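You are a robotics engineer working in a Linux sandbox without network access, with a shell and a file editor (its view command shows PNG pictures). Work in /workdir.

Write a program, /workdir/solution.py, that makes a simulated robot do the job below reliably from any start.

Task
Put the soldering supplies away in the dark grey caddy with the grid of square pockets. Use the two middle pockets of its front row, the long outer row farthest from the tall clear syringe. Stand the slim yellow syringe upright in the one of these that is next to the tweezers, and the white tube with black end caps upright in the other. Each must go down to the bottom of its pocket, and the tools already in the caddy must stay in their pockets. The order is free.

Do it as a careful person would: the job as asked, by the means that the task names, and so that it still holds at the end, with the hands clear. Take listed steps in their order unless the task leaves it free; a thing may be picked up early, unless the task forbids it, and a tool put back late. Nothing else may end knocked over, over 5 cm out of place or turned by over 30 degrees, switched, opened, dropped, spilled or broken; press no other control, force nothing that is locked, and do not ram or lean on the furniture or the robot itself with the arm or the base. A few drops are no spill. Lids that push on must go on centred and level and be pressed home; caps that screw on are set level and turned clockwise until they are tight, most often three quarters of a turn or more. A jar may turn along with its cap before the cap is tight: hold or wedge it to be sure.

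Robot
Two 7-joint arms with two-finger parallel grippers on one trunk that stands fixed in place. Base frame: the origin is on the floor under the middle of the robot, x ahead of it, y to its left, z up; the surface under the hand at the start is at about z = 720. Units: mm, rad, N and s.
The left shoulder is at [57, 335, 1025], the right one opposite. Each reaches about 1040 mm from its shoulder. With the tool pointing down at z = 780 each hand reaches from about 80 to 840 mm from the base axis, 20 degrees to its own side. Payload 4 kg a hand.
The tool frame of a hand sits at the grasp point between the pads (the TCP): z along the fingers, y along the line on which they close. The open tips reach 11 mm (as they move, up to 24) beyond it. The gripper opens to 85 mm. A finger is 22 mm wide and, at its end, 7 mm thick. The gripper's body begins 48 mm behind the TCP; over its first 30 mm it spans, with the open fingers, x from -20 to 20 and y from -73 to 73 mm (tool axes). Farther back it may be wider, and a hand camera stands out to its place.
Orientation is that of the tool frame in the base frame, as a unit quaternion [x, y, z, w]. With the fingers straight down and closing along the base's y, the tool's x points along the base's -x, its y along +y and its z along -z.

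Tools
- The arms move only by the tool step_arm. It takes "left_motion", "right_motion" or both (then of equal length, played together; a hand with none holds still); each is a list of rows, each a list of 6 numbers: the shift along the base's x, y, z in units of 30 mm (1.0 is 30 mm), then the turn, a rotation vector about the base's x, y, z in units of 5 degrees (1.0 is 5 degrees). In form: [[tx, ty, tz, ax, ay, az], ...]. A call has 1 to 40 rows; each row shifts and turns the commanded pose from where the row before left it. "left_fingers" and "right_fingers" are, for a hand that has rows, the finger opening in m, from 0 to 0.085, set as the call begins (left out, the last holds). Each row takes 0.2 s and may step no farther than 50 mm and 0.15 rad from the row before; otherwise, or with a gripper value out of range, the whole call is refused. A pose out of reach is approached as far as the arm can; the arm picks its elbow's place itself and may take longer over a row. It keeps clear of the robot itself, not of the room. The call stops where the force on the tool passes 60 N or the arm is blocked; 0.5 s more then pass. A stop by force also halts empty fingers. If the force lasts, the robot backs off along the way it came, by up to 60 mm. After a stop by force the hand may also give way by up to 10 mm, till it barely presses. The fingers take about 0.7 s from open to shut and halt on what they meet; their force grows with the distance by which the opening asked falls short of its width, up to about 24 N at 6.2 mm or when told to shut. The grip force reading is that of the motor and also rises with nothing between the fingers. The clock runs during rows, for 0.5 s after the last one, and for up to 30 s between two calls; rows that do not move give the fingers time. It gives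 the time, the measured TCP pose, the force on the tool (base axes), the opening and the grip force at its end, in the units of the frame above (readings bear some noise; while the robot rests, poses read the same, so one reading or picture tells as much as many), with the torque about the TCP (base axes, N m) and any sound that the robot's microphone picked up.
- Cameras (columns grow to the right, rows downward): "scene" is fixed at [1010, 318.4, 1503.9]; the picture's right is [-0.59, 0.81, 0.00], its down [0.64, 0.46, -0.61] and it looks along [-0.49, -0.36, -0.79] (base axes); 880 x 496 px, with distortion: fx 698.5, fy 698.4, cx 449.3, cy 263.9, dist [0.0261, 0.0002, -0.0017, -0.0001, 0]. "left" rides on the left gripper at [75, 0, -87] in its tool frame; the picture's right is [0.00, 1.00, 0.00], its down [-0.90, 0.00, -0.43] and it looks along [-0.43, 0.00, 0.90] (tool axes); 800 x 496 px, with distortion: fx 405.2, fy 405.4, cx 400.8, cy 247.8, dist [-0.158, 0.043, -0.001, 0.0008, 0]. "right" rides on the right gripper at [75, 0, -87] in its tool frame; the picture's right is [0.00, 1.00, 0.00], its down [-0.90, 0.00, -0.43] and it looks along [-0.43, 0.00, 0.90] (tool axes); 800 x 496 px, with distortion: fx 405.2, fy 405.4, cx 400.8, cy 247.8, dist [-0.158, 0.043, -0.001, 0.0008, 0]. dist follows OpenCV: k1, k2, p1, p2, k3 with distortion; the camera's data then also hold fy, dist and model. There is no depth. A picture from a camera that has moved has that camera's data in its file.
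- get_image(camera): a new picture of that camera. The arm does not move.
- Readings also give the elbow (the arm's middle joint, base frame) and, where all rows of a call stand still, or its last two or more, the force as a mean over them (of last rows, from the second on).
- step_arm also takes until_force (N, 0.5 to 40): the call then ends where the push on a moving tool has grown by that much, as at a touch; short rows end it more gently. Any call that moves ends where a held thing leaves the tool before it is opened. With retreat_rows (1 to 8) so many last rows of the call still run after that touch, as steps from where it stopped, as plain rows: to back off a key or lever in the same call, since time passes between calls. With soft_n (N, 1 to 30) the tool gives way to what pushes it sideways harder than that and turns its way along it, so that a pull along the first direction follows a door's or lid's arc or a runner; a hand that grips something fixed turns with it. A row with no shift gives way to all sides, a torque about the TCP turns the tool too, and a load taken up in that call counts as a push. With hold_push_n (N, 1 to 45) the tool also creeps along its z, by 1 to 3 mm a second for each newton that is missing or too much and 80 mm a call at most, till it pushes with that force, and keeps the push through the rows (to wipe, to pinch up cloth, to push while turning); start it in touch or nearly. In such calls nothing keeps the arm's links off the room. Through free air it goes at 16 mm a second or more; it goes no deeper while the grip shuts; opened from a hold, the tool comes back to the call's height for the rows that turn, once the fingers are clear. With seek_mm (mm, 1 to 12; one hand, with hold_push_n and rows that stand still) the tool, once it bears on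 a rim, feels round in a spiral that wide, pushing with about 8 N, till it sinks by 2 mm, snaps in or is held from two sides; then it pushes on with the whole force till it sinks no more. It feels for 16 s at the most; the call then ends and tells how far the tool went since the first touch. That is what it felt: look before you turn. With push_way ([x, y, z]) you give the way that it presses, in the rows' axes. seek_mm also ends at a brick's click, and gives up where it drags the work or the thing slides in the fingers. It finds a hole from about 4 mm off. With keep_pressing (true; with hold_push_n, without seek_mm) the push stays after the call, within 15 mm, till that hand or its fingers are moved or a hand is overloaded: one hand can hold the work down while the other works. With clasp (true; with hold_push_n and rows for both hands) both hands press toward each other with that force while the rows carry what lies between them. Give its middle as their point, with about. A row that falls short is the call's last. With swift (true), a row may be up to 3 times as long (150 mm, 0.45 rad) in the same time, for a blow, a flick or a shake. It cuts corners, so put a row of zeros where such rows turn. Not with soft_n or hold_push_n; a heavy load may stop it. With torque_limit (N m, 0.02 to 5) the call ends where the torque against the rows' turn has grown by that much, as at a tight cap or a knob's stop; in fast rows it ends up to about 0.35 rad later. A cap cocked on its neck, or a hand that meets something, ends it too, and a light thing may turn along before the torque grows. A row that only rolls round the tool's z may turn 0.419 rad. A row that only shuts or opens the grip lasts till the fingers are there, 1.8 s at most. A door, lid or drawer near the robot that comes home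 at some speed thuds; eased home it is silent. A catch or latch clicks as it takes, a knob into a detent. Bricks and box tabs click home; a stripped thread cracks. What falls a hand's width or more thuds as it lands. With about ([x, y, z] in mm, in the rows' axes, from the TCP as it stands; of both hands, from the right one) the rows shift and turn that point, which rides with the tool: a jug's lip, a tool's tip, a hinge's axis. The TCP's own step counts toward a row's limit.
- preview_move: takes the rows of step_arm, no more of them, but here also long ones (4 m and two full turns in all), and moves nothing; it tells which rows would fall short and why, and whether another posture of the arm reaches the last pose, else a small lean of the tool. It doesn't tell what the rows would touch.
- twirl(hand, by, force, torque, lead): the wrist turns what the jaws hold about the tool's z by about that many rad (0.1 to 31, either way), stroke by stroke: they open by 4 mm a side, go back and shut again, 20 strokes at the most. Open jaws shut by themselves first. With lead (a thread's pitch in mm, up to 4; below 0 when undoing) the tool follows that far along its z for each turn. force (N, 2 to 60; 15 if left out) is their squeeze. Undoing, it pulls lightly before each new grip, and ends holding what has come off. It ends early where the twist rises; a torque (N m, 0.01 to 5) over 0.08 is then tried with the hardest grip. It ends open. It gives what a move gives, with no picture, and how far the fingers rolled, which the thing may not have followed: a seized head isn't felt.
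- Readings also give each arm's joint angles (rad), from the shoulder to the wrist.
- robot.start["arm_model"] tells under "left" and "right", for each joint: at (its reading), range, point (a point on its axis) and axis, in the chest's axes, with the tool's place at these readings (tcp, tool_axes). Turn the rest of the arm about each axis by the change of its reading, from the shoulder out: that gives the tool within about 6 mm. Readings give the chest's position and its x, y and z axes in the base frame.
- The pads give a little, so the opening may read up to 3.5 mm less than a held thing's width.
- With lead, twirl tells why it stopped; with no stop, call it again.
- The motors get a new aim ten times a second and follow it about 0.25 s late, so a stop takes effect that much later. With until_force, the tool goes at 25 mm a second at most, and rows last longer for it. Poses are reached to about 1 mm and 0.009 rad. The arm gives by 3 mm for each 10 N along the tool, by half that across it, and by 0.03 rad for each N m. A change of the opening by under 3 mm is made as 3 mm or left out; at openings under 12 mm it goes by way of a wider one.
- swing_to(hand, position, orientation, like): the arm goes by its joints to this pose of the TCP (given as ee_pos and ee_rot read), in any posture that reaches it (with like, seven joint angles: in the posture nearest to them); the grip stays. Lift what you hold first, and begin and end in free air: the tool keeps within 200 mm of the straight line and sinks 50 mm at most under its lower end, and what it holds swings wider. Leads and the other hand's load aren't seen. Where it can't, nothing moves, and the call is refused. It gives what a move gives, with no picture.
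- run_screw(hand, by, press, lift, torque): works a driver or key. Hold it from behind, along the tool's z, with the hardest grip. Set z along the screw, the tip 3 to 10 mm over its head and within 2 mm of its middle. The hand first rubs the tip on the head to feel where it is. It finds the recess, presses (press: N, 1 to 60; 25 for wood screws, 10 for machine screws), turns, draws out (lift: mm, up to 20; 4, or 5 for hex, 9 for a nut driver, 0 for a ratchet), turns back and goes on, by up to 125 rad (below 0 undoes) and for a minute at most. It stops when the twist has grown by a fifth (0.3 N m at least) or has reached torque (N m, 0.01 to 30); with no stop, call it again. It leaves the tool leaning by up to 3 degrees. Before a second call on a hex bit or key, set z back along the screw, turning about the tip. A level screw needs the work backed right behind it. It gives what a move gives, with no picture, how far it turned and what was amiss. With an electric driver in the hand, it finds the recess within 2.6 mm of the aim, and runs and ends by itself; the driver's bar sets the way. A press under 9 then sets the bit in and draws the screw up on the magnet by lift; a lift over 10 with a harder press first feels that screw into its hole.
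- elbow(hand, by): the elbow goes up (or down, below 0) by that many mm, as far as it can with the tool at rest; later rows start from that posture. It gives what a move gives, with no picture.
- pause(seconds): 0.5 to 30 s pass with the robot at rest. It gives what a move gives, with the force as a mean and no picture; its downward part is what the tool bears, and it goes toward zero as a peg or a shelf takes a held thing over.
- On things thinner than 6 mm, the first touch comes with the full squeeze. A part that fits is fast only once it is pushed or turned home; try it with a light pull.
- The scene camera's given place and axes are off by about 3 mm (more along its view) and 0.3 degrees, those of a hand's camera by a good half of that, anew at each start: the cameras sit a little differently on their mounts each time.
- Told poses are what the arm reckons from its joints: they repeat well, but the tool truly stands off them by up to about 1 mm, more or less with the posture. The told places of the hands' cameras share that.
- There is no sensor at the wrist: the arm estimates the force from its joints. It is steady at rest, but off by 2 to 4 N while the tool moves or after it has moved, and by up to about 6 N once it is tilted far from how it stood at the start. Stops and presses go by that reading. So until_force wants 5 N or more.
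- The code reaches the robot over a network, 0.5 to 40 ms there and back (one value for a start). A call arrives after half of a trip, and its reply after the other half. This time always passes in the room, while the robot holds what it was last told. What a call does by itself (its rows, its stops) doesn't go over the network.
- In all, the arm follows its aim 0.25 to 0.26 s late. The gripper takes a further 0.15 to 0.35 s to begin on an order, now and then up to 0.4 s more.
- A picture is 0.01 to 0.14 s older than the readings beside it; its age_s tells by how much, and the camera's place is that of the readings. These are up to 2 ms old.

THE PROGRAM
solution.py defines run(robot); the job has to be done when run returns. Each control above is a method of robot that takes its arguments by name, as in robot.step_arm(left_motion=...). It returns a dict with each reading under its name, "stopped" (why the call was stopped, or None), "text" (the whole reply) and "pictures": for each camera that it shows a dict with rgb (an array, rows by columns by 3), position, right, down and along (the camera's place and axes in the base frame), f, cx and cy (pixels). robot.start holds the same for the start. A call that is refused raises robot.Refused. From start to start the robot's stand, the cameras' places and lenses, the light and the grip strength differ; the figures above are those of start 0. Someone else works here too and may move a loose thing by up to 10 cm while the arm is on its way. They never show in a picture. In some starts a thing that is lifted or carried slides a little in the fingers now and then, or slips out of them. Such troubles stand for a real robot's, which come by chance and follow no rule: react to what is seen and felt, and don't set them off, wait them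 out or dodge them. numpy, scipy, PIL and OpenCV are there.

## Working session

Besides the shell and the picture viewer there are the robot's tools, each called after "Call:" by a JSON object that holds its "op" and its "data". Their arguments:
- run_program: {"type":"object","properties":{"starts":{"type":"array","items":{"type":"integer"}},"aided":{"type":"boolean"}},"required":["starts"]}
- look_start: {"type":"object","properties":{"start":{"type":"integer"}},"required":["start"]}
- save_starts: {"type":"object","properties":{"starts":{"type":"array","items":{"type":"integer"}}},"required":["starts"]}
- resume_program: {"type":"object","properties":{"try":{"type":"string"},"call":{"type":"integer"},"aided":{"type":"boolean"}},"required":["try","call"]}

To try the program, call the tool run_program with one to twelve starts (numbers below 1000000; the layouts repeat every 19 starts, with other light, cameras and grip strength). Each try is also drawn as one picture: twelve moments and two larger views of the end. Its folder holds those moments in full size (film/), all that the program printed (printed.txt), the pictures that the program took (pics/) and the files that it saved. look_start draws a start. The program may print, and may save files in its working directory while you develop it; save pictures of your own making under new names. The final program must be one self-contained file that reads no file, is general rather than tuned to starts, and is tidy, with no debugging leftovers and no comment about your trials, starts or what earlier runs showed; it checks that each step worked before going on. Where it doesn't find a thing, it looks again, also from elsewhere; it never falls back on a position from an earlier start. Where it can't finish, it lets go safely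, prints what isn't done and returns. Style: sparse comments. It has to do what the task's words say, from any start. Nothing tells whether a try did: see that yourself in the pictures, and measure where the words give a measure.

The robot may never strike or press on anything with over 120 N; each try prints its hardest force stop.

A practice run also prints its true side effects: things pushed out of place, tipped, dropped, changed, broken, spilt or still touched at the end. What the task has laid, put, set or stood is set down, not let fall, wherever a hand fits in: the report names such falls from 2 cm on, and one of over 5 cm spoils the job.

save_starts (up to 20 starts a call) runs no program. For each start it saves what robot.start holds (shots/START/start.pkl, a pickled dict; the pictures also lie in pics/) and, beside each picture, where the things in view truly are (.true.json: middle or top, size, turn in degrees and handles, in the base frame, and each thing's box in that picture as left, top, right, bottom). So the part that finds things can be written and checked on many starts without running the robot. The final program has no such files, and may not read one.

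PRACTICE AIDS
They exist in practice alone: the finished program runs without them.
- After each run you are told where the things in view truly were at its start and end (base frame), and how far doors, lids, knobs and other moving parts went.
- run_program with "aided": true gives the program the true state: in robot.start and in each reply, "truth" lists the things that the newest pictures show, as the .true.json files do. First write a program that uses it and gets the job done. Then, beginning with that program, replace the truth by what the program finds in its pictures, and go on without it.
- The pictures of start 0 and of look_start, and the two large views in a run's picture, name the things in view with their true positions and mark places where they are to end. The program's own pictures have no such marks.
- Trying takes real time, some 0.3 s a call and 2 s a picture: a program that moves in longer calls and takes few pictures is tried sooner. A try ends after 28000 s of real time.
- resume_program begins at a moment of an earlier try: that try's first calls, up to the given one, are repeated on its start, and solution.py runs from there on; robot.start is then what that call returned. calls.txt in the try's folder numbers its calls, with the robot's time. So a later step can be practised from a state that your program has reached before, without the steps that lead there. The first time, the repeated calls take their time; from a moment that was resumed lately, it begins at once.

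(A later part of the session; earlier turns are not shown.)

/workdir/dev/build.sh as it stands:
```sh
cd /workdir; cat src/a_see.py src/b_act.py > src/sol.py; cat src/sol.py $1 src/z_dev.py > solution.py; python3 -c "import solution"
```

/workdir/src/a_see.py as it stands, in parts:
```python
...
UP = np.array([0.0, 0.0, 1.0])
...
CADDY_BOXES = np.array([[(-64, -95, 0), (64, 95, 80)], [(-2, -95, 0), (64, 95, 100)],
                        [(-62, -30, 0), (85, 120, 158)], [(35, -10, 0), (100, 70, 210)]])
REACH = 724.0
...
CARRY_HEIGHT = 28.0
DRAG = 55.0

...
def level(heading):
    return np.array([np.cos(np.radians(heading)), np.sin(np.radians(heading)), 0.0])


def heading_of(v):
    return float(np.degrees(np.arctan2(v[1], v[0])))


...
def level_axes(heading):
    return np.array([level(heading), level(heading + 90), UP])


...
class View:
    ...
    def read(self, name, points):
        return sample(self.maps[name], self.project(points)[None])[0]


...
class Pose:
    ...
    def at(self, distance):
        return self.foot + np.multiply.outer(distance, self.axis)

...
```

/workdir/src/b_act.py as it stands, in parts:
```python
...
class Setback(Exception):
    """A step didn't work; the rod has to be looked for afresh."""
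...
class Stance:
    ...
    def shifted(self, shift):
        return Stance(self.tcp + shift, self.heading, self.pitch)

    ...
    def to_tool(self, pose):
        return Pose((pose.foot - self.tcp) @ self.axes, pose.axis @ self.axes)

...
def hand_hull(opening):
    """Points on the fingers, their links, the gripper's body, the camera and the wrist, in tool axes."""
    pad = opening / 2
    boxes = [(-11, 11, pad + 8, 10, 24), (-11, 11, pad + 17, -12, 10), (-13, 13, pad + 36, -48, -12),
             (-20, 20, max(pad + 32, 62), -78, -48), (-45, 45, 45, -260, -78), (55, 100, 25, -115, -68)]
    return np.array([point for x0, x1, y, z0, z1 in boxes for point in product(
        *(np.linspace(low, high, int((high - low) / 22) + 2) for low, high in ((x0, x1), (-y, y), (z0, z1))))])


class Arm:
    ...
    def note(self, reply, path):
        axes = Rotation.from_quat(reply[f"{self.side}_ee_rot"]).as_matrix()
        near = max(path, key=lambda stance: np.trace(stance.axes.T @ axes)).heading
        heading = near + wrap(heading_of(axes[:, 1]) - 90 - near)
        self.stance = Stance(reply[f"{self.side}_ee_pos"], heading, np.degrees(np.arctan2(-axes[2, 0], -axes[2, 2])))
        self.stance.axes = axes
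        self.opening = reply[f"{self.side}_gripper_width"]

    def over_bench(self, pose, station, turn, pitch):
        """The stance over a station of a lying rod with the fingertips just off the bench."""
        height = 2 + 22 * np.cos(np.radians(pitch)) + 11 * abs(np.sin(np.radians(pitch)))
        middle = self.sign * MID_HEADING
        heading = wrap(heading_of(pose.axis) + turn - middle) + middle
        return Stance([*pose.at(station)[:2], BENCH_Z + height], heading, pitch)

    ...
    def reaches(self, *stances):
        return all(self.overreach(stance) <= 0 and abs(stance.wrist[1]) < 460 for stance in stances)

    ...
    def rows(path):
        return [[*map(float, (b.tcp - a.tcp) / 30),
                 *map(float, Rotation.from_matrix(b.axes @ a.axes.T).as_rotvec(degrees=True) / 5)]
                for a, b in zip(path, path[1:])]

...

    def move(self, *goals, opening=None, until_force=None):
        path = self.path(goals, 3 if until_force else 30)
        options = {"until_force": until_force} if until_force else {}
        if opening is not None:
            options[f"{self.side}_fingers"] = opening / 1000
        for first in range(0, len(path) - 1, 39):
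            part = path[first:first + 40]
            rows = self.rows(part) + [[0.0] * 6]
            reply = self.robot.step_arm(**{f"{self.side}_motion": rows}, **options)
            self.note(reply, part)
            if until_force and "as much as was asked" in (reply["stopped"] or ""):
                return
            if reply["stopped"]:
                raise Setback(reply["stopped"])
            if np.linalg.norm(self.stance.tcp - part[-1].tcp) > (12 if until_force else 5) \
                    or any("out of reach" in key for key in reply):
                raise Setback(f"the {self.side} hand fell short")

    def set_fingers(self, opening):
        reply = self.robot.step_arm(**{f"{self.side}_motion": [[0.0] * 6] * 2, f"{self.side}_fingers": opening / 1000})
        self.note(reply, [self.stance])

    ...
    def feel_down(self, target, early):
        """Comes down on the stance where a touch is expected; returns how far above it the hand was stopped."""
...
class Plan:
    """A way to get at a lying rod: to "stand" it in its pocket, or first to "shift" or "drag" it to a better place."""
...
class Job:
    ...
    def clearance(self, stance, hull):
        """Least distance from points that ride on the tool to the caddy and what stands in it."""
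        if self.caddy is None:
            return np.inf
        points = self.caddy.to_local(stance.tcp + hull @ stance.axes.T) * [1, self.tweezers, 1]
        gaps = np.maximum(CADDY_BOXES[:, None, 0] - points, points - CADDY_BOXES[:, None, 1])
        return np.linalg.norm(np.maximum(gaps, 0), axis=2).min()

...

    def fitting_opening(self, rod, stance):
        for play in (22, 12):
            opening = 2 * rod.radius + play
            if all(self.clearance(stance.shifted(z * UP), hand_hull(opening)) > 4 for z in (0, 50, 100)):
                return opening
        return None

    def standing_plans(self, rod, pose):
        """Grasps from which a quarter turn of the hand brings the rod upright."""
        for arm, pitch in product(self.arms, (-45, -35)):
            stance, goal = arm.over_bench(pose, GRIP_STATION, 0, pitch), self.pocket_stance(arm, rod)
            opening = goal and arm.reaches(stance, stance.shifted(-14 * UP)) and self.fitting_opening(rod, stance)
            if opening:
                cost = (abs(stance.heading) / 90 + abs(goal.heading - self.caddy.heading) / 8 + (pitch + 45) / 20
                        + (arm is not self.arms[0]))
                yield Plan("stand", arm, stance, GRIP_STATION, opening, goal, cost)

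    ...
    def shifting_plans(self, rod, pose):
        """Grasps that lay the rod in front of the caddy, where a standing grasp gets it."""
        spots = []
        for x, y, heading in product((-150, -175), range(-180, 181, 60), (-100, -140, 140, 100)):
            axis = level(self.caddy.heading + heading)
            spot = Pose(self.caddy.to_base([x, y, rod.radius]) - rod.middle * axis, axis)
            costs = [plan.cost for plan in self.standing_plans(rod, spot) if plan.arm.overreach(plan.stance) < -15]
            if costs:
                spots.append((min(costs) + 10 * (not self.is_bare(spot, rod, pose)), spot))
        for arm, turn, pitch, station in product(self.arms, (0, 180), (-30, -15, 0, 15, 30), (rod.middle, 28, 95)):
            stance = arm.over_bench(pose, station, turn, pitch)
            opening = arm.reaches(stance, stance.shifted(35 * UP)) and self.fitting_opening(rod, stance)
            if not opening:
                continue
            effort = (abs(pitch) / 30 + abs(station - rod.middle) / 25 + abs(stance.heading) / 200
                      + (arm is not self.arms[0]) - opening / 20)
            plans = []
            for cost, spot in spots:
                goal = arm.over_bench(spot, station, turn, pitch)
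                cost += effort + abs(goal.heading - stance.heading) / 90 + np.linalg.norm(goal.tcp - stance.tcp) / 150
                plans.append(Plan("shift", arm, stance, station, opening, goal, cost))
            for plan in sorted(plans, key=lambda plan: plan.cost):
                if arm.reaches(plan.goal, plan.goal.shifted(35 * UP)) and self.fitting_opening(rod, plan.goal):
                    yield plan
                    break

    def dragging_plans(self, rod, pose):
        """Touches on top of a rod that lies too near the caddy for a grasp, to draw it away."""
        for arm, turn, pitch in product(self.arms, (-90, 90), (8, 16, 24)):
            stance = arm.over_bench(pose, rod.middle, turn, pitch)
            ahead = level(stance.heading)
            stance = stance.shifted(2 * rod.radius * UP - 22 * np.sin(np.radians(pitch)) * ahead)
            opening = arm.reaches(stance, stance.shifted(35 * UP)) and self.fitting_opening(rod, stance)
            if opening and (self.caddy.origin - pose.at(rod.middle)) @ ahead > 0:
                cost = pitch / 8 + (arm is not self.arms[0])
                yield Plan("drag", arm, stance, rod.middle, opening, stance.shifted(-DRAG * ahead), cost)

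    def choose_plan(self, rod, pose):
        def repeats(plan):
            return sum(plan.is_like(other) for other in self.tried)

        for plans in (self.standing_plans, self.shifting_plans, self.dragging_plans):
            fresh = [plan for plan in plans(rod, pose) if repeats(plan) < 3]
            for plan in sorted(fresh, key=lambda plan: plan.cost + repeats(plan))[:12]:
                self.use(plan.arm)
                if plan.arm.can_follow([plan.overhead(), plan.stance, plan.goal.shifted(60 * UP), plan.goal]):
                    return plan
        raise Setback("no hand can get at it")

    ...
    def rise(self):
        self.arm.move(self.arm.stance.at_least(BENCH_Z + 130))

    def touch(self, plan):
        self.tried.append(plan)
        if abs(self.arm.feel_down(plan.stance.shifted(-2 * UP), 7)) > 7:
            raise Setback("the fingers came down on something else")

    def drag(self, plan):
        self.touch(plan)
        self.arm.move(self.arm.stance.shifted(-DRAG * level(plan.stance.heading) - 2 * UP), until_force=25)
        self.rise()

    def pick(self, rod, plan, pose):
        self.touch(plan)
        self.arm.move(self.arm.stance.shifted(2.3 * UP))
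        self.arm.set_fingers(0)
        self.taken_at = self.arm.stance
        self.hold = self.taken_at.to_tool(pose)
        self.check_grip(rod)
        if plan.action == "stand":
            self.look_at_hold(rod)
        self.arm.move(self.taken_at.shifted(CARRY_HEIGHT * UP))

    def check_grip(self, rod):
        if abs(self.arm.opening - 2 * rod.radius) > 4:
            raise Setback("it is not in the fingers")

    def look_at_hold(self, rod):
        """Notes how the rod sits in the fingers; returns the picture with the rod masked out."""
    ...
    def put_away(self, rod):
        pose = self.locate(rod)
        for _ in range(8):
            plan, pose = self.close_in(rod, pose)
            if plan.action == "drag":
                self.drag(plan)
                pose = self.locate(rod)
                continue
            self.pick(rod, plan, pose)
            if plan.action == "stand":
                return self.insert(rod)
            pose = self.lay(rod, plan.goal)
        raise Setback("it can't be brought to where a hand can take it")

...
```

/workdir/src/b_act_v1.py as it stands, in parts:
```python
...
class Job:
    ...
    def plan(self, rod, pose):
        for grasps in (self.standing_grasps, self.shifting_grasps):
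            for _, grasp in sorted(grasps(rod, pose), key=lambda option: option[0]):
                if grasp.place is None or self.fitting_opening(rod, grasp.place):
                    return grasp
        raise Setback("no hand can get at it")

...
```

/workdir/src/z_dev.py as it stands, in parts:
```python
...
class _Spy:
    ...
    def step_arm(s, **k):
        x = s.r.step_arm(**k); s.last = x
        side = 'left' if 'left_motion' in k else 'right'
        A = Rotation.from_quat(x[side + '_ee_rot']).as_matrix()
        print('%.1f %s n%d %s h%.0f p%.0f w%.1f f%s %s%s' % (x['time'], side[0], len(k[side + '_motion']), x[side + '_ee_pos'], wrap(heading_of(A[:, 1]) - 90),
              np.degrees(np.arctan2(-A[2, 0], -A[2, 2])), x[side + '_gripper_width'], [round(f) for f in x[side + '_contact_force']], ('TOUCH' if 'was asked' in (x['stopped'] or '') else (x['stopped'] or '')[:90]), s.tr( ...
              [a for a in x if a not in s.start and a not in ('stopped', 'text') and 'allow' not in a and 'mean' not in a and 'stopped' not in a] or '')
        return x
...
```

```bash
cd /workdir && for s in 0 6; do echo "== $s"; sed -n '/---- prepared/,$p' runs/013_start$s/trace.txt | grep -v "^   pic [0-9]* [a-z]* $" | grep -v "find_\|tweez" | cut -c1-150 | head -24; done; for s in 3 20; do echo "== $s"; sed -n '/---- prepared/,$p' runs/013_start$s/trace.txt | grep -v "^   pic [0-9]* [a-z]* $" | grep -v "tweez" | cut -c1-170 | head -14; done
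```

```text
== 0
---- prepared [('S', (-140, 10), -90, 55)]
72.3 r n16 [599.2, 40.9, 955.0] h0 p35 w85.0 f[-1, -1, -2]  
74.4 r n7 [650.6, -20.6, 956.0] h0 p-0 w19.5 f[0, 0, 0]  
   preview 5 every row is in reach
   PLAN drag right [707. 112. 760.] 0 16 59.0 36.0 -> [652. 112. 760.] 0 2.0
77.0 r n7 [676.5, 112.0, 865.3] h0 p16 w36.3 f[0, 0, 0]  
78.5 r n4 [706.4, 112.4, 794.9] h0 p16 w36.3 f[0, 2, 0]  
82.6 r n19 [707.3, 111.4, 756.1] h1 p16 w36.3 f[-1, 1, 0] TOUCH S[713, 94, 727, -180, 90] 
87.1 r n20 [650.5, 111.4, 754.2] h1 p16 w36.3 f[1, 0, -1]  
88.6 r n5 [650.2, 112.1, 849.7] h1 p16 w36.3 f[0, -1, -1]  
90.5 r n7 [650.9, -20.9, 955.7] h-0 p0 w19.5 f[0, 1, 0]  
94.6 r n15 [479.5, -380.3, 999.7] h0 p-0 w19.5 f[0, 2, 0]  
   preview 6 every row is in reach
   PLAN drag left [710. 112. 759.] 0 8 59.0 36.0 -> [655. 112. 759.] 0 2.0
97.9 l n14 [695.3, 112.1, 868.2] h1 p8 w36.3 f[2, 2, 0]  
99.3 l n4 [709.9, 112.9, 793.7] h0 p8 w36.3 f[2, 1, -1]  
103.5 l n20 [708.5, 110.8, 755.4] h1 p8 w36.3 f[2, 1, -1] TOUCH 
108.0 l n20 [652.9, 111.2, 754.0] h1 p8 w36.3 f[2, 2, -1]  
109.6 l n5 [652.9, 110.9, 849.7] h1 p8 w36.3 f[1, 0, 0]  
112.7 l n13 [480.1, 379.7, 999.9] h-0 p0 w36.3 f[2, 0, -1]  
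116.2 r n15 [650.8, -19.5, 954.6] h0 p-0 w19.5 f[0, 0, -1]  
   preview 5 every row is in reach
   PLAN drag right [707. 112. 760.] 1 16 59.0 36.0 -> [652. 112. 760.] 1 2.0
118.6 r n7 [676.8, 111.7, 865.2] h0 p16 w36.3 f[0, 0, 0]  
== 6
---- prepared [('T', (-140, -20), 90, 50)]
56.6 r n16 [600.6, 41.3, 953.8] h-0 p35 w85.3 f[-2, 0, 0]  
58.8 r n7 [649.5, -20.7, 955.6] h-0 p-0 w20.0 f[-1, 0, 1]  
62.9 r n15 [480.4, -380.9, 1000.0] h-0 p0 w20.0 f[1, 0, -1]  
   preview 7 every row is in reach
   PLAN shift left [707. 227. 747.] 94 -30 28 36.0 -> [676. 251. 747.] 80 3.4
67.2 l n19 [706.9, 226.8, 857.4] h94 p-30 w36.5 f[-1, -1, 1]  
68.7 l n4 [706.8, 226.6, 781.0] h94 p-30 w36.5 f[-1, 0, 2]  
72.5 l n19 [708.5, 225.9, 745.8] h94 p-30 w36.5 f[-1, 1, 3] TOUCH 
73.4 l n2 [708.7, 225.9, 748.0] h94 p-30 w36.5 f[0, -1, 1]  
74.9 l n2 [708.7, 225.9, 748.1] h94 p-30 w13.5 f[0, -1, 2]  S[712, 178, 727, 4, 90] 
75.8 l n2 [708.6, 225.8, 776.4] h94 p-30 w13.5 f[-1, -1, 1]  S[711, 178, 755, 3, 90] T[728, 78, 731, 178, 90] 
77.2 l n4 [675.5, 250.8, 773.6] h80 p-30 w13.5 f[-1, -2, 1]  S[667, 204, 752, -10, 90] 
80.1 l n16 [675.8, 250.9, 747.6] h80 p-30 w13.5 f[0, 0, 4] TOUCH S[667, 204, 727, -11, 90] 
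81.5 l n2 [675.8, 250.9, 747.6] h80 p-30 w26.5 f[0, 0, 3]  S[668, 204, 727, -11, 90] 
83.0 l n5 [675.6, 251.2, 850.3] h80 p-30 w26.5 f[-3, 0, 4]  
86.5 l n15 [479.5, 380.3, 999.4] h0 p0 w26.5 f[0, 0, 1]  
   preview 12 every row is in reach
   PLAN stand right [661. 174. 745.] -100 -45 106.0 36.0 -> [766. 118. 812.] 0 1.1
91.6 r n22 [660.8, 173.7, 855.0] h-100 p-45 w35.9 f[0, -1, -1]  
93.0 r n4 [661.7, 173.4, 780.1] h-100 p-45 w35.9 f[-1, -1, 1]  
97.1 r n20 [664.1, 175.6, 744.0] h-100 p-45 w35.9 f[-1, -1, 0] TOUCH 
98.0 r n2 [663.9, 175.5, 746.2] h-100 p-45 w35.9 f[-2, 0, -2]  
99.6 r n2 [663.9, 175.5, 746.1] h-100 p-45 w13.5 f[-2, -1, -3]  S[669, 204, 727, -9, 90] 
== 3
---- prepared [('S', (-140, -20), -80, 45)]
55.1 r n16 [601.6, 39.7, 955.0] h-0 p35 w84.9 f[-1, 2, -3]  
      find_caddy (([820.5, 99.3, 719.8], -0.2), [0.92, 0.88, 0.68, 0.63])
57.3 r n7 [649.6, -20.1, 954.7] h0 p-0 w19.5 f[0, 1, 0]  
      find_lying (([723.9, 146.9, 726.9], -79.9, 90.0), [(0.99, 1.0), (0.83, 1.0), (0.8, 1.0)])
   preview 4 every row is in reach
   PLAN drag right [728.  88. 760.] 10 16 59.0 36.0 -> [674.  78. 760.] 10 2.0
59.7 r n6 [698.9, 82.1, 865.5] h10 p16 w35.6 f[0, 2, -1]  
      find_lying (([723.3, 146.1, 727.5], -79.9, 89.9), [(0.99, 1.0), (0.73, 1.0)])
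61.1 r n4 [728.1, 88.3, 794.7] h10 p16 w35.6 f[-1, 1, -1]  
      find_lying (([722.8, 146.5, 727.8], -79.8, 89.9), [(0.98, 1.0), (0.73, 1.0)])
65.2 r n19 [728.1, 87.8, 755.9] h10 p16 w35.6 f[-1, 1, 0] TOUCH S[739, 71, 727, -170, 90] 
69.8 r n20 [674.4, 77.4, 754.8] h10 p16 w35.6 f[0, 1, -1]  
71.3 r n5 [673.8, 77.5, 849.4] h10 p16 w35.6 f[0, 1, 0]  
== 20
---- prepared [('S', (-140, -20), -80, 45)]
54.6 r n16 [599.4, 42.2, 955.5] h-0 p35 w85.2 f[2, 0, 0]  
      find_caddy (([768.2, 47.5, 722.0], -0.1), [0.9, 0.58, 0.57, 0.37])
56.8 r n7 [649.9, -21.6, 955.3] h0 p0 w19.6 f[-2, -1, 0]  
      find_lying (([671.8, 92.3, 727.4], -80.0, 90.1), [(1.0, 1.0), (0.83, 1.0), (0.63, 1.0)])
   preview 4 every row is in reach
   PLAN drag right [676.  33. 760.] 10 16 59.0 36.0 -> [622.  24. 760.] 10 2.0
58.9 r n5 [646.3, 28.8, 866.4] h10 p16 w35.6 f[-1, -1, 0]  
      find_lying (([670.8, 92.3, 728.0], -80.1, 89.8), [(1.0, 1.0), (0.73, 1.0)])
60.3 r n4 [675.9, 32.0, 794.2] h10 p16 w35.6 f[-1, -1, 1]  
      find_lying (([671.2, 92.2, 729.4], -80.5, 89.8), [(0.99, 1.0), (0.75, 1.0)])
64.6 r n19 [676.0, 34.4, 755.3] h10 p17 w35.6 f[-1, 1, 1] TOUCH S[687, 20, 727, 10, 90] 
69.1 r n20 [620.4, 24.0, 753.2] h10 p16 w35.6 f[-1, -1, 1]  
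70.6 r n5 [619.7, 24.0, 850.7] h10 p16 w35.6 f[-1, 0, 0]  
```

```bash
cd /workdir && for s in 0 3 6; do echo "== $s"; sed -n '1,/---- prepared/p' runs/013_start$s/trace.txt | grep -v "^   pic [0-9]* [a-z]* $" | grep -v "find_\|tweez" | cut -c1-150 | tail -9; done; echo; sed -n '/---- prepared/,$p' runs/013_start6/trace.txt | grep  "T\[\|PLAN" | cut -c1-150 | sed -n 4,12p
```

```text
== 0
47.5 l n5 [679.3, 109.9, 850.0] h90 p-0 w26.5 f[1, 1, 0]  
51.0 l n15 [480.4, 380.3, 1000.0] h0 p0 w26.5 f[2, 0, 0]  
55.5 r n20 [646.9, 110.7, 804.0] h-0 p10 w35.9 f[0, 0, 0]  
56.6 r n3 [648.4, 110.4, 746.2] h-0 p10 w35.9 f[0, 1, -1]  
61.7 r n23 [692.1, 95.4, 745.8] h0 p10 w35.9 f[0, 1, 0]  S[714, 94, 727, -180, 90] 
62.6 r n2 [672.7, 95.2, 746.8] h0 p10 w35.9 f[0, 1, -1]  S[712, 94, 727, -180, 90] 
64.1 r n5 [671.6, 95.8, 849.4] h0 p10 w35.9 f[0, 0, 0]  
68.4 r n19 [480.8, -380.2, 1000.6] h-0 p0 w35.9 f[1, 1, -1]  
---- prepared [('S', (-140, 10), -90, 55)]
== 3
30.3 l n5 [679.7, 80.3, 849.8] h100 p-0 w26.0 f[1, 0, -1]  
34.3 l n17 [480.0, 379.7, 999.9] h-0 p0 w26.0 f[0, -1, -2]  
38.8 r n19 [648.6, 73.5, 804.3] h10 p10 w36.9 f[-1, 0, 1]  
39.9 r n3 [649.1, 74.4, 745.5] h10 p10 w36.9 f[-1, 1, -1]  
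44.4 r n20 [702.1, 83.3, 745.8] h10 p10 w36.9 f[0, 0, -1]  S[736, 71, 727, 10, 90] 
45.4 r n2 [682.6, 80.0, 745.6] h10 p10 w36.9 f[-1, 1, -1]  
46.9 r n5 [682.0, 80.5, 850.3] h10 p10 w36.9 f[-1, 0, -1]  
51.2 r n19 [480.6, -380.4, 1000.0] h0 p-0 w36.9 f[0, 1, -2]  
---- prepared [('S', (-140, -20), -80, 45)]
== 6
34.7 r n2 [680.4, 80.2, 746.0] h-90 p-15 w34.3 f[0, -1, -1]  T[680, 78, 731, 180, 90] 
36.2 r n5 [680.2, 80.2, 849.4] h-90 p-15 w34.3 f[0, -2, -1]  
40.0 r n16 [643.9, 80.4, 807.4] h0 p10 w37.3 f[0, -2, 1]  
41.3 r n4 [644.5, 80.2, 744.3] h-0 p10 w37.3 f[-1, -1, 1]  S[664, 174, 727, 0, 90] 
46.0 r n21 [703.7, 80.0, 746.2] h-0 p10 w37.3 f[-4, -2, 0]  S[713, 179, 727, 5, 90] T[729, 78, 731, 179, 90] 
47.0 r n2 [684.3, 79.4, 746.9] h-0 p10 w37.3 f[-1, -1, 0]  S[711, 179, 727, 4, 90] T[727, 78, 731, 178, 90] 
48.5 r n5 [683.8, 79.4, 849.9] h0 p10 w37.3 f[1, -2, 0]  T[726, 78, 731, 178, 90] 
52.9 r n19 [480.2, -379.3, 999.6] h0 p0 w37.3 f[-1, 0, 0]  
---- prepared [('T', (-140, -20), 90, 50)]

   PLAN drag right [721.  79. 768.] -2 16 61.5 44.0 -> [666.  81. 768.] -2 2.0
128.8 r n18 [721.9, 79.0, 763.0] h-2 p16 w44.3 f[-1, -3, 1] TOUCH T[729, 78, 731, 178, 90] 
   PLAN drag right [722.  79. 768.] -2 16 61.5 44.0 -> [667.  81. 768.] -2 2.0
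144.5 r n19 [722.9, 78.6, 763.1] h-2 p16 w44.3 f[-1, -2, 0] TOUCH T[730, 78, 731, 178, 90] 
   PLAN drag right [720.  79. 769.] -2 24 61.5 44.0 -> [665.  81. 769.] -2 3.0
   PLAN drag left [723.  79. 768.] -2 16 61.5 44.0 -> [668.  81. 768.] -2 3.0
   PLAN drag right [723.  79. 768.] -3 16 61.5 44.0 -> [668.  81. 768.] -3 2.0
   PLAN drag right [720.  79. 769.] -3 24 61.5 44.0 -> [665.  81. 769.] -3 3.0
217.8 r n19 [721.7, 78.8, 762.9] h-2 p24 w44.3 f[-1, -2, 1] TOUCH T[731, 79, 731, 178, 90] 
```

```bash
cd /workdir && grep -n "pic\|PLAN" runs/013_start3/trace.txt | sed -n 1,12p | cut -c1-80; cat dev/sheet.py; python3 dev/sheet.py runs/013_start3 6 7
```

```text
3:   pic 0 right 
7:   pic 1 right 
11:   PLAN shift left [661. 193. 744.] 90 0 59.0 36.0 -> [680.  80. 744.] 100 0.
13:   pic 2 left 
16:   pic 3 left 
35:   pic 4 right 
39:   pic 5 right 
42:   PLAN drag right [728.  88. 760.] 10 16 59.0 36.0 -> [674.  78. 760.] 10 2.
44:   pic 6 right 
47:   pic 7 right 
53:   pic 8 right 
56:   PLAN drag right [731.  88. 760.] 10 16 59.0 26.0 -> [677.  78. 760.] 10 2.
import sys,pickle,cv2,numpy as np
log=pickle.load(open(sys.argv[1]+'/log.pkl','rb'))
ims=[]
for i in map(int,sys.argv[2:]):
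    im=np.ascontiguousarray(log[i][2]['rgb'][:,:800,::-1]); cv2.putText(im,f'{i} {log[i][0]}',(5,25),0,.8,(0,0,255),2); ims.append(im)
if len(ims)%2: ims.append(ims[0]*0)
cv2.imwrite('my/z.png',np.vstack([np.hstack(ims[i:i+2]) for i in range(0,len(ims),2)]))
```

View /workdir/my/z.png

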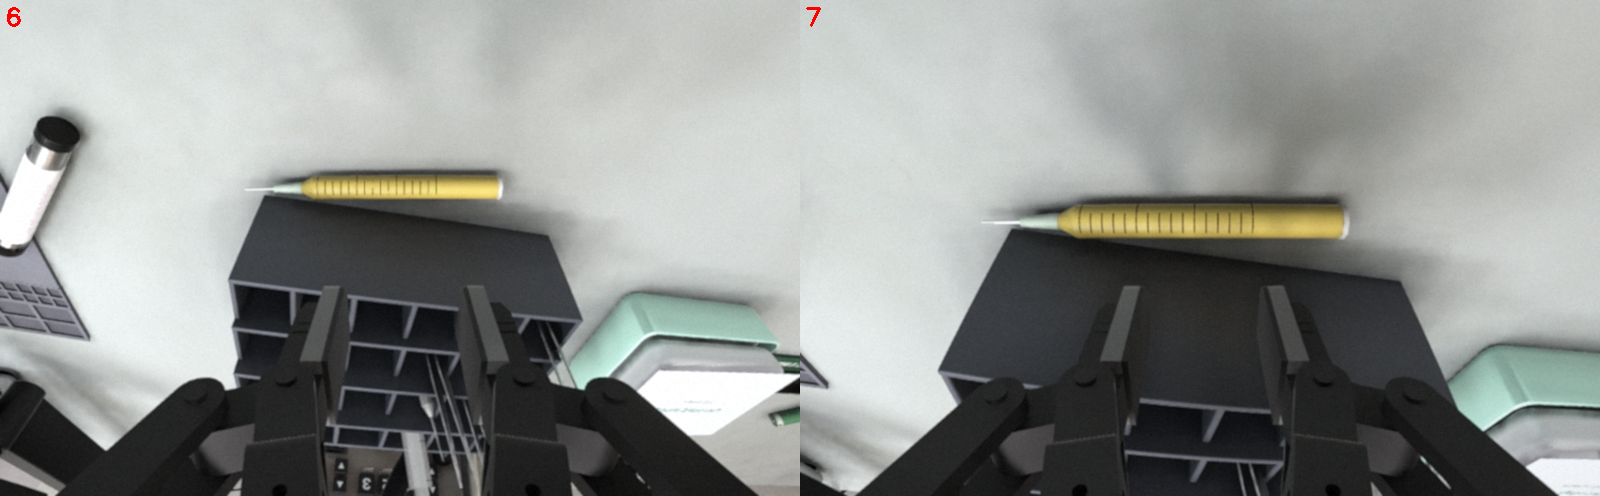

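```bash
cd /workdir && python3 - <<'EOF'
s=open('src/b_act.py').read()
def between(s,a,b,new):
    i=s.index(a); j=s.index(b,i+1); return s[:i]+new+s[j:]
s=between(s,'    def move(self','    def set_fingers','''    def move(self, *goals, opening=None, **feel):
        """With options of step_arm that go by force, it moves slowly and may end off its goal."""
        path = self.path(goals, 3 if feel else 30)
        fingers = {} if opening is None else {f"{self.side}_fingers": opening / 1000}
        for first in range(0, len(path) - 1, 39):
            part = path[first:first + 40]
            reply = self.robot.step_arm(**{f"{self.side}_motion": self.rows(part) + [[0.0] * 6]}, **fingers, **feel)
            self.note(reply, part)
            if feel and "as much as was asked" in (reply["stopped"] or ""):
                return
            if reply["stopped"]:
                raise Setback(reply["stopped"])
            off_goal = not feel and np.linalg.norm(self.stance.tcp - part[-1].tcp) > 5
            if off_goal or any("out of reach" in key for key in reply):
                raise Setback(f"the {self.side} hand fell short")

''')
s=between(s,'    def fitting_opening','    def standing_plans','''    def has_room(self, stance, opening):
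        return all(self.clearance(stance.shifted(z * UP), hand_hull(opening)) > 4 for z in (0, 50, 100))

    def fitting_opening(self, rod, stance):
        openings = (2 * rod.radius + play for play in (22, 12))
        return next((opening for opening in openings if self.has_room(stance, opening)), None)

''')
s=between(s,'    def dragging_plans','    def choose_plan','''    def dragging_plans(self, rod, pose):
        """Presses on a rod that lies too near a wall of the caddy for a grasp, to slide it on past the corner."""
        outward = pose.at(rod.middle) - self.caddy.origin
        ways = [level(self.caddy.heading + turn) for turn in (0, 90, 180, 270)]
        across, along = sorted((way for way in ways if way @ outward > 0), key=lambda way: abs(way @ pose.axis))
        for arm, pitch, back in product(self.arms, (4, 10, 16, 22), range(-3, 10, 2)):
            stance = arm.over_bench(pose, rod.middle, heading_of(-across) - heading_of(pose.axis), pitch)
            stance = stance.shifted(2 * rod.radius * UP + (24 * np.sin(np.radians(pitch)) + back) * across)
            goal = stance.shifted(DRAG * along)
            if arm.reaches(stance, goal) and self.has_room(stance, 0) and self.has_room(goal, 0):
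                yield Plan("drag", arm, stance, rod.middle, 0, goal, pitch / 8 + back / 3 + (arm is not self.arms[0]))

''')
s=between(s,'    def touch(self','    def pick(self','''    def touch(self, plan):
        self.tried.append(plan)
        if abs(self.arm.feel_down(plan.stance.shifted(-2 * UP), 7)) > 7:
            raise Setback("the fingers came down on something else")

    def drag(self, plan):
        self.touch(plan)
        self.arm.move(self.arm.stance.shifted(plan.goal.tcp - plan.stance.tcp), hold_push_n=10, push_way=[0, 0, -1])
        self.rise()

''')
open('src/b_act.py','w').write(s)
EOF
sed -i 's/^DRAG = 55.0/DRAG = 50.0/' src/a_see.py; sh dev/build.sh
for s in 0 3 6 20; do t=$(sed -n '1,/---- prepared/p' runs/013_start$s/trace.txt | tail -2 | head -1 | cut -d' ' -f1); grep " $t s" runs/013_start$s/calls.txt; done
```

```text
36 68.4 s step_arm
26 51.2 s step_arm
24 52.9 s step_arm
26 50.9 s step_arm
```

Call:
{"op": "resume_program", "data": {"try": "runs/013_start3", "call": 26, "aided": true}}

```text
start 3: the program ran to its end; ended at 252 s after 131 calls; force stops 0; side effects: none; picture: runs/014_start3/film.png
truly, at the start (base frame, mm): flux syringe middle [660.0, 174.0, 727.0], turned 0.0 degrees; tweezer caddy first pocket top [774.0, 115.0, 724.0], turned -90.0 degrees; solder wire tube middle [771.0, -148.0, 733.0], turned 52.0 degrees; tweezer caddy second pocket top [774.0, 84.0, 724.0], turned -90.0 degrees; ceramic tweezers middle [781.0, 155.0, 790.0], turned -135.0 degrees; solder wire middle [750.0, -337.0, 725.0]; glass dispenser dish middle [885.0, -285.0, 841.0], slid to -0.0 (shut 0.0, open 6.0); glass dispenser pump cap middle [885.0, -285.0, 817.0], turned -110.0 degrees; glass alcohol dispenser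 middle [885.0, -285.0, 771.0], turned -110.0 degrees; ring light lead middle [690.0, -594.0, 902.0]; straight tweezers middle [779.0, 184.0, 782.0], turned -135.0 degrees; microscope boom middle [961.0, -372.0, 920.0], turned to 0.0 degrees (shut -4.0, open 18.0); microscope head arm middle [773.0, -586.0, 951.0], turned to -0.0 degrees (shut -35.0, open 35.0); silicone work mat middle [751.0, -526.0, 722.0], turned -90.0 degrees; video microscope middle [621.0, -634.0, 1011.0], slid to -0.0 (shut -20.0, open 20.0); straight tweezers middle [811.0, 186.0, 795.0], turned -136.0 degrees
truly, at the end (base frame, mm): flux syringe middle [756.0, 34.0, 727.0], turned 8.0 degrees; tweezer caddy first pocket top [778.0, 113.0, 724.0], turned -87.0 degrees; solder wire tube middle [779.0, 82.0, 786.0], turned 77.0 degrees; tweezer caddy second pocket top [780.0, 82.0, 724.0], turned -87.0 degrees; ceramic tweezers middle [783.0, 153.0, 790.0], turned -132.0 degrees; straight tweezers middle [815.0, 123.0, 795.0], turned -134.0 degrees; straight tweezers middle [780.0, 182.0, 782.0], turned -131.0 degrees; steel pick middle [811.0, 150.0, 782.0], turned -132.0 degrees; straight tweezers middle [812.0, 185.0, 795.0], turned -132.0 degrees; solder wire middle [795.0, -7.0, 778.0]; straight tweezers middle [842.0, 153.0, 794.0], turned -132.0 degrees; steel probe middle [844.0, 122.0, 789.0], turned -132.0 degrees; coated tweezers middle [842.0, 185.0, 798.0], turned -131.0 degrees; large syringe middle [881.0, 128.0, 837.0], turned -132.0 degrees; tweezer caddy middle [826.0, 100.0, 770.0], turned -87.0 degrees; coated tweezers middle [874.0, 186.0, 806.0], turned -131.0 degrees
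truly, parts that move: glass dispenser dish slides from 0 (shut) to 6 (open) mm: -0 at the start, -0 to -0 on the way, -0 at the end; microscope boom turns from -4 (shut) to 18 (open) degrees: 0 at the start, 0 to 0 on the way, 0 at the end; microscope head arm turns from -35 (shut) to 35 (open) degrees: -0 at the start, -0 to -0 on the way, -0 at the end; video microscope slides from -20 (shut) to 20 (open) mm: -0 at the start, -0 to -0 on the way, -0 at the end; microscope boom link turns from -18 (shut) to 4 (open) degrees: -0 at the start, -0 to -0 on the way, -0 at the end; elbow lock knob turns from 0 (shut) to 180 (open) degrees: 0 at the start, 0 to 0 on the way, 0 at the end; microscope elbow turns from -40 (shut) to 6 (open) degrees: 0 at the start, 0 to 0 on the way, 0 at the end; zoom ring turns from 0 (shut) to 120 (open) degrees: 0 at the start, 0 to 0 on the way, 0 at the end
yellow syringe: the right hand fell short
yellow syringe: the right hand fell short
yellow syringe: the right hand fell short
yellow syringe: the right hand fell short
yellow syringe: the left hand fell short
yellow syringe: the right hand fell short
Not done: the yellow syringe is not standing in its pocket.
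```

```bash
cd /workdir && cat > dev/tr.sh <<'EOF'
grep -v "^   pic [0-9]* [a-z]* $" /workdir/runs/$1/trace.txt | grep -v "find_\|tweez\|every row" | cut -c1-150 | sed -n "${2:-1},${3:-30}p"
EOF
ls runs | tail -2; sh dev/tr.sh $(ls runs | tail -1) 1 26
```

```text
013_start6
014_start3
55.1 r n16 [601.4, 39.7, 954.8] h-0 p35 w84.9 f[-1, 2, -3]  C[820, 100, 770, -90, 0] 
57.4 r n7 [649.8, -20.1, 954.5] h0 p0 w20.1 f[0, 1, 0]  
   PLAN drag right [728.  89. 761.] 0 22 59.0 0 -> [728.  39. 761.] 0 1.8
59.7 r n6 [687.1, 88.8, 862.6] h-1 p22 w0.0 f[-1, 1, -2]  
61.2 r n4 [728.2, 88.3, 795.2] h-0 p22 w0.0 f[0, 1, -1]  
65.2 r n19 [728.7, 89.2, 758.4] h-0 p22 w0.0 f[-2, 2, 0] TOUCH S[737, 71, 727, 10, 90] 
69.3 r n18 [729.0, 46.9, 753.5] h0 p23 w0.0 f[-4, 7, 9]  S[742, 61, 727, 10, 90] 
70.9 r n5 [729.1, 40.1, 840.3] h-0 p22 w0.0 f[0, 0, -2]  
yellow syringe: the right hand fell short
   pause 
74.0 r n2 [729.3, 39.9, 840.2] h-0 p22 w26.0 f[0, 0, -2]  
74.9 r n2 [729.4, 39.7, 850.0] h-0 p22 w26.0 f[0, 2, -1]  
76.4 r n5 [655.6, 100.3, 910.5] h-0 p45 w85.2 f[0, 3, -2]  
79.0 r n8 [649.9, -20.7, 953.7] h-0 p0 w19.5 f[1, 0, -1]  
   PLAN drag right [731.  79. 760.] 0 16 59.0 0 -> [731.  29. 760.] 0 3.0
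81.3 r n6 [700.2, 80.0, 866.5] h-0 p16 w0.0 f[0, 1, -1]  
82.8 r n4 [731.0, 79.3, 795.3] h-0 p16 w0.0 f[-1, 1, 0]  
86.9 r n19 [730.3, 78.2, 756.6] h-0 p16 w0.0 f[0, 1, 0] TOUCH 
91.1 r n18 [730.2, 38.0, 753.8] h0 p17 w0.0 f[-5, 7, 10]  S[744, 57, 727, 10, 90] 
92.6 r n5 [730.4, 29.7, 838.8] h0 p16 w0.0 f[-1, 1, -2]  
yellow syringe: the right hand fell short
   pause 
95.7 r n2 [730.6, 29.4, 838.9] h0 p16 w26.0 f[0, 1, -2]  
96.6 r n2 [731.3, 28.5, 850.8] h-0 p16 w26.0 f[0, 1, -1]  
98.3 r n6 [654.7, 100.7, 909.6] h-0 p45 w85.2 f[-1, 2, -2]  
100.9 r n8 [650.2, -20.0, 954.9] h0 p0 w20.1 f[0, 1, 0]  
```

```bash
cd /workdir && python3 - <<'EOF'
s=open('src/b_act.py').read()
def between(s,a,b,new):
    i=s.index(a); j=s.index(b,i+1); return s[:i]+new+s[j:]
s=between(s,'    def move(self','    def set_fingers','''    def move(self, *goals, opening=None, until_force=None):
        path = self.path(goals, 3 if until_force else 30)
        options = {"until_force": until_force} if until_force else {}
        if opening is not None:
            options[f"{self.side}_fingers"] = opening / 1000
        for first in range(0, len(path) - 1, 39):
            part = path[first:first + 40]
            reply = self.robot.step_arm(**{f"{self.side}_motion": self.rows(part) + [[0.0] * 6]}, **options)
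            self.note(reply, part)
            if until_force and "as much as was asked" in (reply["stopped"] or ""):
                return
            if reply["stopped"]:
                raise Setback(reply["stopped"])
            off_goal = np.linalg.norm(self.stance.tcp - part[-1].tcp) > (12 if until_force else 5)
            if off_goal or any("out of reach" in key for key in reply):
                raise Setback(f"the {self.side} hand fell short")

''')
s=between(s,'    def dragging_plans','    def choose_plan','''    def pushing_plans(self, rod, pose):
        """Pushes on the foot of a rod that lies too near a wall of the caddy for a grasp, toward the corner."""
        outward = pose.at(rod.middle) - self.caddy.origin
        across, along = sorted(level_axes(self.caddy.heading)[:2], key=lambda way: abs(way @ pose.axis))
        across, along = across * np.sign(across @ outward), along * np.sign(along @ pose.axis)
        for arm, pitch, back in product(self.arms, (4, 12, 20, 28), range(0, 11, 2)):
            stance = arm.over_bench(pose, 0, heading_of(-across) - heading_of(pose.axis), pitch)
            stance = stance.shifted(2 * UP - 18 * along + (24 * np.sin(np.radians(pitch)) + back) * across)
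            goal = stance.shifted(PUSH * along)
            if arm.reaches(stance, goal) and self.has_room(stance, 0) and self.has_room(goal, 0):
                yield Plan("push", arm, stance, 0, 0, goal, pitch / 8 + back / 3 + (arm is not self.arms[0]))

''')
s=between(s,'    def touch(self','    def check_grip(self','''    def come_down(self, plan):
        self.tried.append(plan)
        if abs(self.arm.feel_down(plan.stance.shifted(-2 * UP), 7)) > 7:
            raise Setback("the fingers didn't come down on the bench")
        self.arm.move(self.arm.stance.shifted(2.3 * UP))

    def push(self, plan):
        self.come_down(plan)
        self.arm.move(self.arm.stance.shifted(plan.goal.tcp - plan.stance.tcp + UP), until_force=10)
        self.rise()

    def pick(self, rod, plan, pose):
        self.come_down(plan)
        self.arm.set_fingers(0)
        self.taken_at = self.arm.stance
        self.hold = self.taken_at.to_tool(pose)
        self.check_grip(rod)
        if plan.action == "stand":
            self.look_at_hold(rod)
        self.arm.move(self.taken_at.shifted(CARRY_HEIGHT * UP))

''')
s=s.replace('dragging_plans','pushing_plans').replace('"drag"','"push"').replace('self.drag(','self.push(')
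s=s.replace('''        for arm, turn, pitch, station in product(self.arms, (0, 180), (-30, -15, 0, 15, 30), (rod.middle, 28, 95)):
''','''        stations = (rod.middle, 32, 86, 14, 102)
        for arm, turn, pitch, station in product(self.arms, (0, 180), (-30, -15, 0, 15, 30), stations):
''')
s=s.replace('''(-45, 45, 45, -260, -78), (55''','''(-40, 40, 40, -140, -78), (-46, 46, 46, -260, -140),
             (55''')
open('src/b_act.py','w').write(s)
a=open('src/a_see.py').read()
a=a.replace('DRAG = 50.0','PUSH = 90.0').replace('[(-62, -30, 0), (85, 120, 158)]','[(-58, -30, 73), (85, 120, 158)]')
open('src/a_see.py','w').write(a)
EOF
sh dev/build.sh
```

```text
(no output)
```

Call:
{"op": "resume_program", "data": {"try": "runs/013_start3", "call": 26, "aided": true}}

```text
start 3: the program ran to its end; ended at 295 s after 136 calls; force stops 0; side effects: none; picture: runs/015_start3/film.png
truly, at the start (base frame, mm): flux syringe middle [660.0, 174.0, 727.0], turned 0.0 degrees; tweezer caddy first pocket top [774.0, 115.0, 724.0], turned -90.0 degrees; solder wire tube middle [771.0, -148.0, 733.0], turned 52.0 degrees; tweezer caddy second pocket top [774.0, 84.0, 724.0], turned -90.0 degrees; ceramic tweezers middle [781.0, 155.0, 790.0], turned -135.0 degrees; solder wire middle [750.0, -337.0, 725.0]; glass dispenser dish middle [885.0, -285.0, 841.0], slid to -0.0 (shut 0.0, open 6.0); glass dispenser pump cap middle [885.0, -285.0, 817.0], turned -110.0 degrees; glass alcohol dispenser middle [885.0, -285.0, 771.0], turned -110.0 degrees; ring light lead middle [690.0, -594.0, 902.0]; straight tweezers middle [779.0, 184.0, 782.0], turned -135.0 degrees; microscope boom middle [961.0, -372.0, 920.0], turned to 0.0 degrees (shut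 -4.0, open 18.0); microscope head arm middle [773.0, -586.0, 951.0], turned to -0.0 degrees (shut -35.0, open 35.0); silicone work mat middle [751.0, -526.0, 722.0], turned -90.0 degrees; video microscope middle [621.0, -634.0, 1011.0], slid to -0.0 (shut -20.0, open 20.0); straight tweezers middle [811.0, 186.0, 795.0], turned -136.0 degrees
truly, at the end (base frame, mm): flux syringe middle [773.0, 118.0, 800.0], turned -9.0 degrees; tweezer caddy first pocket top [774.0, 115.0, 724.0], turned -90.0 degrees; solder wire tube middle [775.0, 83.0, 786.0], turned 74.0 degrees; tweezer caddy second pocket top [774.0, 84.0, 724.0], turned -90.0 degrees; ceramic tweezers middle [781.0, 155.0, 790.0], turned -136.0 degrees; solder wire middle [723.0, 83.0, 772.0]; straight tweezers middle [811.0, 124.0, 795.0], turned -136.0 degrees; straight tweezers middle [779.0, 184.0, 782.0], turned -136.0 degrees; steel pick middle [808.0, 151.0, 782.0], turned -135.0 degrees; straight tweezers middle [811.0, 186.0, 795.0], turned -136.0 degrees; straight tweezers middle [839.0, 152.0, 794.0], turned -136.0 degrees; steel probe middle [840.0, 121.0, 789.0], turned -135.0 degrees; coated tweezers middle [840.0, 184.0, 798.0], turned -136.0 degrees; large syringe middle [876.0, 125.0, 837.0], turned -136.0 degrees; tweezer caddy middle [820.0, 100.0, 770.0], turned -90.0 degrees; coated tweezers middle [873.0, 183.0, 806.0], turned -135.0 degrees
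truly, parts that move: glass dispenser dish slides from 0 (shut) to 6 (open) mm: -0 at the start, -0 to -0 on the way, -0 at the end; microscope boom turns from -4 (shut) to 18 (open) degrees: 0 at the start, 0 to 0 on the way, 0 at the end; microscope head arm turns from -35 (shut) to 35 (open) degrees: -0 at the start, -0 to -0 on the way, -0 at the end; video microscope slides from -20 (shut) to 20 (open) mm: -0 at the start, -0 to -0 on the way, -0 at the end; zoom ring turns from 0 (shut) to 120 (open) degrees: 0 at the start, 0 to 0 on the way, 0 at the end; microscope boom link turns from -18 (shut) to 4 (open) degrees: -0 at the start, -0 to -0 on the way, -0 at the end; elbow lock knob turns from 0 (shut) to 180 (open) degrees: 0 at the start, 0 to 0 on the way, 0 at the end; microscope elbow turns from -40 (shut) to 6 (open) degrees: 0 at the start, 0 to 0 on the way, 0 at the end
yellow syringe: stopped in row 2 (left hand): the held thing left the tool; the commanded pose is now the meas
white tube: it can't be made out in the fingers
```

```bash
cd /workdir && sh dev/tr.sh $(ls runs | tail -1) 1 26
```

```text
55.1 r n16 [601.4, 39.7, 954.8] h-0 p35 w84.9 f[-1, 2, -3]  C[820, 100, 770, -90, 0] 
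57.5 r n7 [650.3, -20.6, 954.8] h-0 p-0 w19.5 f[0, 0, 0]  
61.6 r n15 [478.7, -380.0, 999.5] h-0 p0 w19.5 f[0, 0, 0]  
   PLAN push left [722. 165. 747.] 0 4 0 0 -> [722.  75. 747.] 0 1.5
64.8 l n13 [714.9, 164.6, 855.7] h-0 p4 w0.0 f[0, -1, -2]  
66.2 l n4 [722.3, 164.8, 782.5] h-0 p4 w0.0 f[0, 0, -1]  
70.2 l n20 [723.3, 162.1, 744.9] h0 p4 w0.0 f[0, 0, 1] TOUCH 
71.2 l n2 [723.6, 161.0, 746.9] h0 p4 w0.0 f[0, 1, -2]  
77.7 l n30 [723.4, 74.2, 746.9] h0 p4 w0.0 f[0, 2, -1]  S[740, -12, 727, 14, 90] 
79.2 l n5 [723.7, 74.4, 850.7] h0 p4 w0.0 f[0, -1, -2]  
82.8 l n15 [479.8, 379.5, 999.4] h-0 p0 w0.0 f[0, -1, -1]  
86.5 r n15 [649.4, -20.0, 954.1] h0 p0 w19.5 f[0, 0, 0]  
   PLAN push right [715.  81. 748.] 0 20 0 0 -> [714.  -9. 748.] 0 2.5
88.8 r n6 [676.3, 81.8, 851.8] h-0 p20 w0.0 f[-1, 0, -2]  
90.3 r n4 [715.2, 80.4, 782.9] h0 p20 w0.0 f[-1, 1, -2]  
94.1 r n19 [713.4, 79.2, 746.5] h-0 p20 w0.0 f[-1, 2, -1] TOUCH 
95.0 r n2 [713.5, 79.9, 748.4] h-0 p20 w0.0 f[0, 1, -2]  
101.8 r n31 [713.4, -10.4, 748.6] h-0 p20 w0.0 f[-2, 2, -2]  S[762, -85, 727, 24, 90] T[771, -149, 733, 52, 92] G[885, -285, 771, -110, 0] 
103.3 r n5 [713.6, -10.5, 850.2] h-0 p20 w0.0 f[0, 1, -2]  S[762, -85, 727, 25, 90] 
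105.0 r n6 [650.1, -20.5, 955.4] h-0 p-0 w20.1 f[0, 1, 0]  
109.1 r n15 [479.9, -379.8, 1000.4] h0 p0 w20.1 f[0, 0, 0]  
   PLAN shift left [767. -94. 747.] 114 -30 86 36.0 -> [ 665. -107.  747.] 80 4.0
114.0 l n21 [767.4, -94.4, 857.9] h115 p-30 w36.0 f[1, -1, -3]  
115.5 l n4 [767.6, -93.7, 781.5] h114 p-30 w36.0 f[0, 0, -2]  
119.3 l n19 [767.0, -92.4, 745.8] h115 p-30 w36.0 f[0, 1, 0] TOUCH T[771, -149, 733, 53, 92] 
120.2 l n2 [767.2, -92.4, 747.9] h115 p-30 w36.0 f[0, 0, -2]  
```

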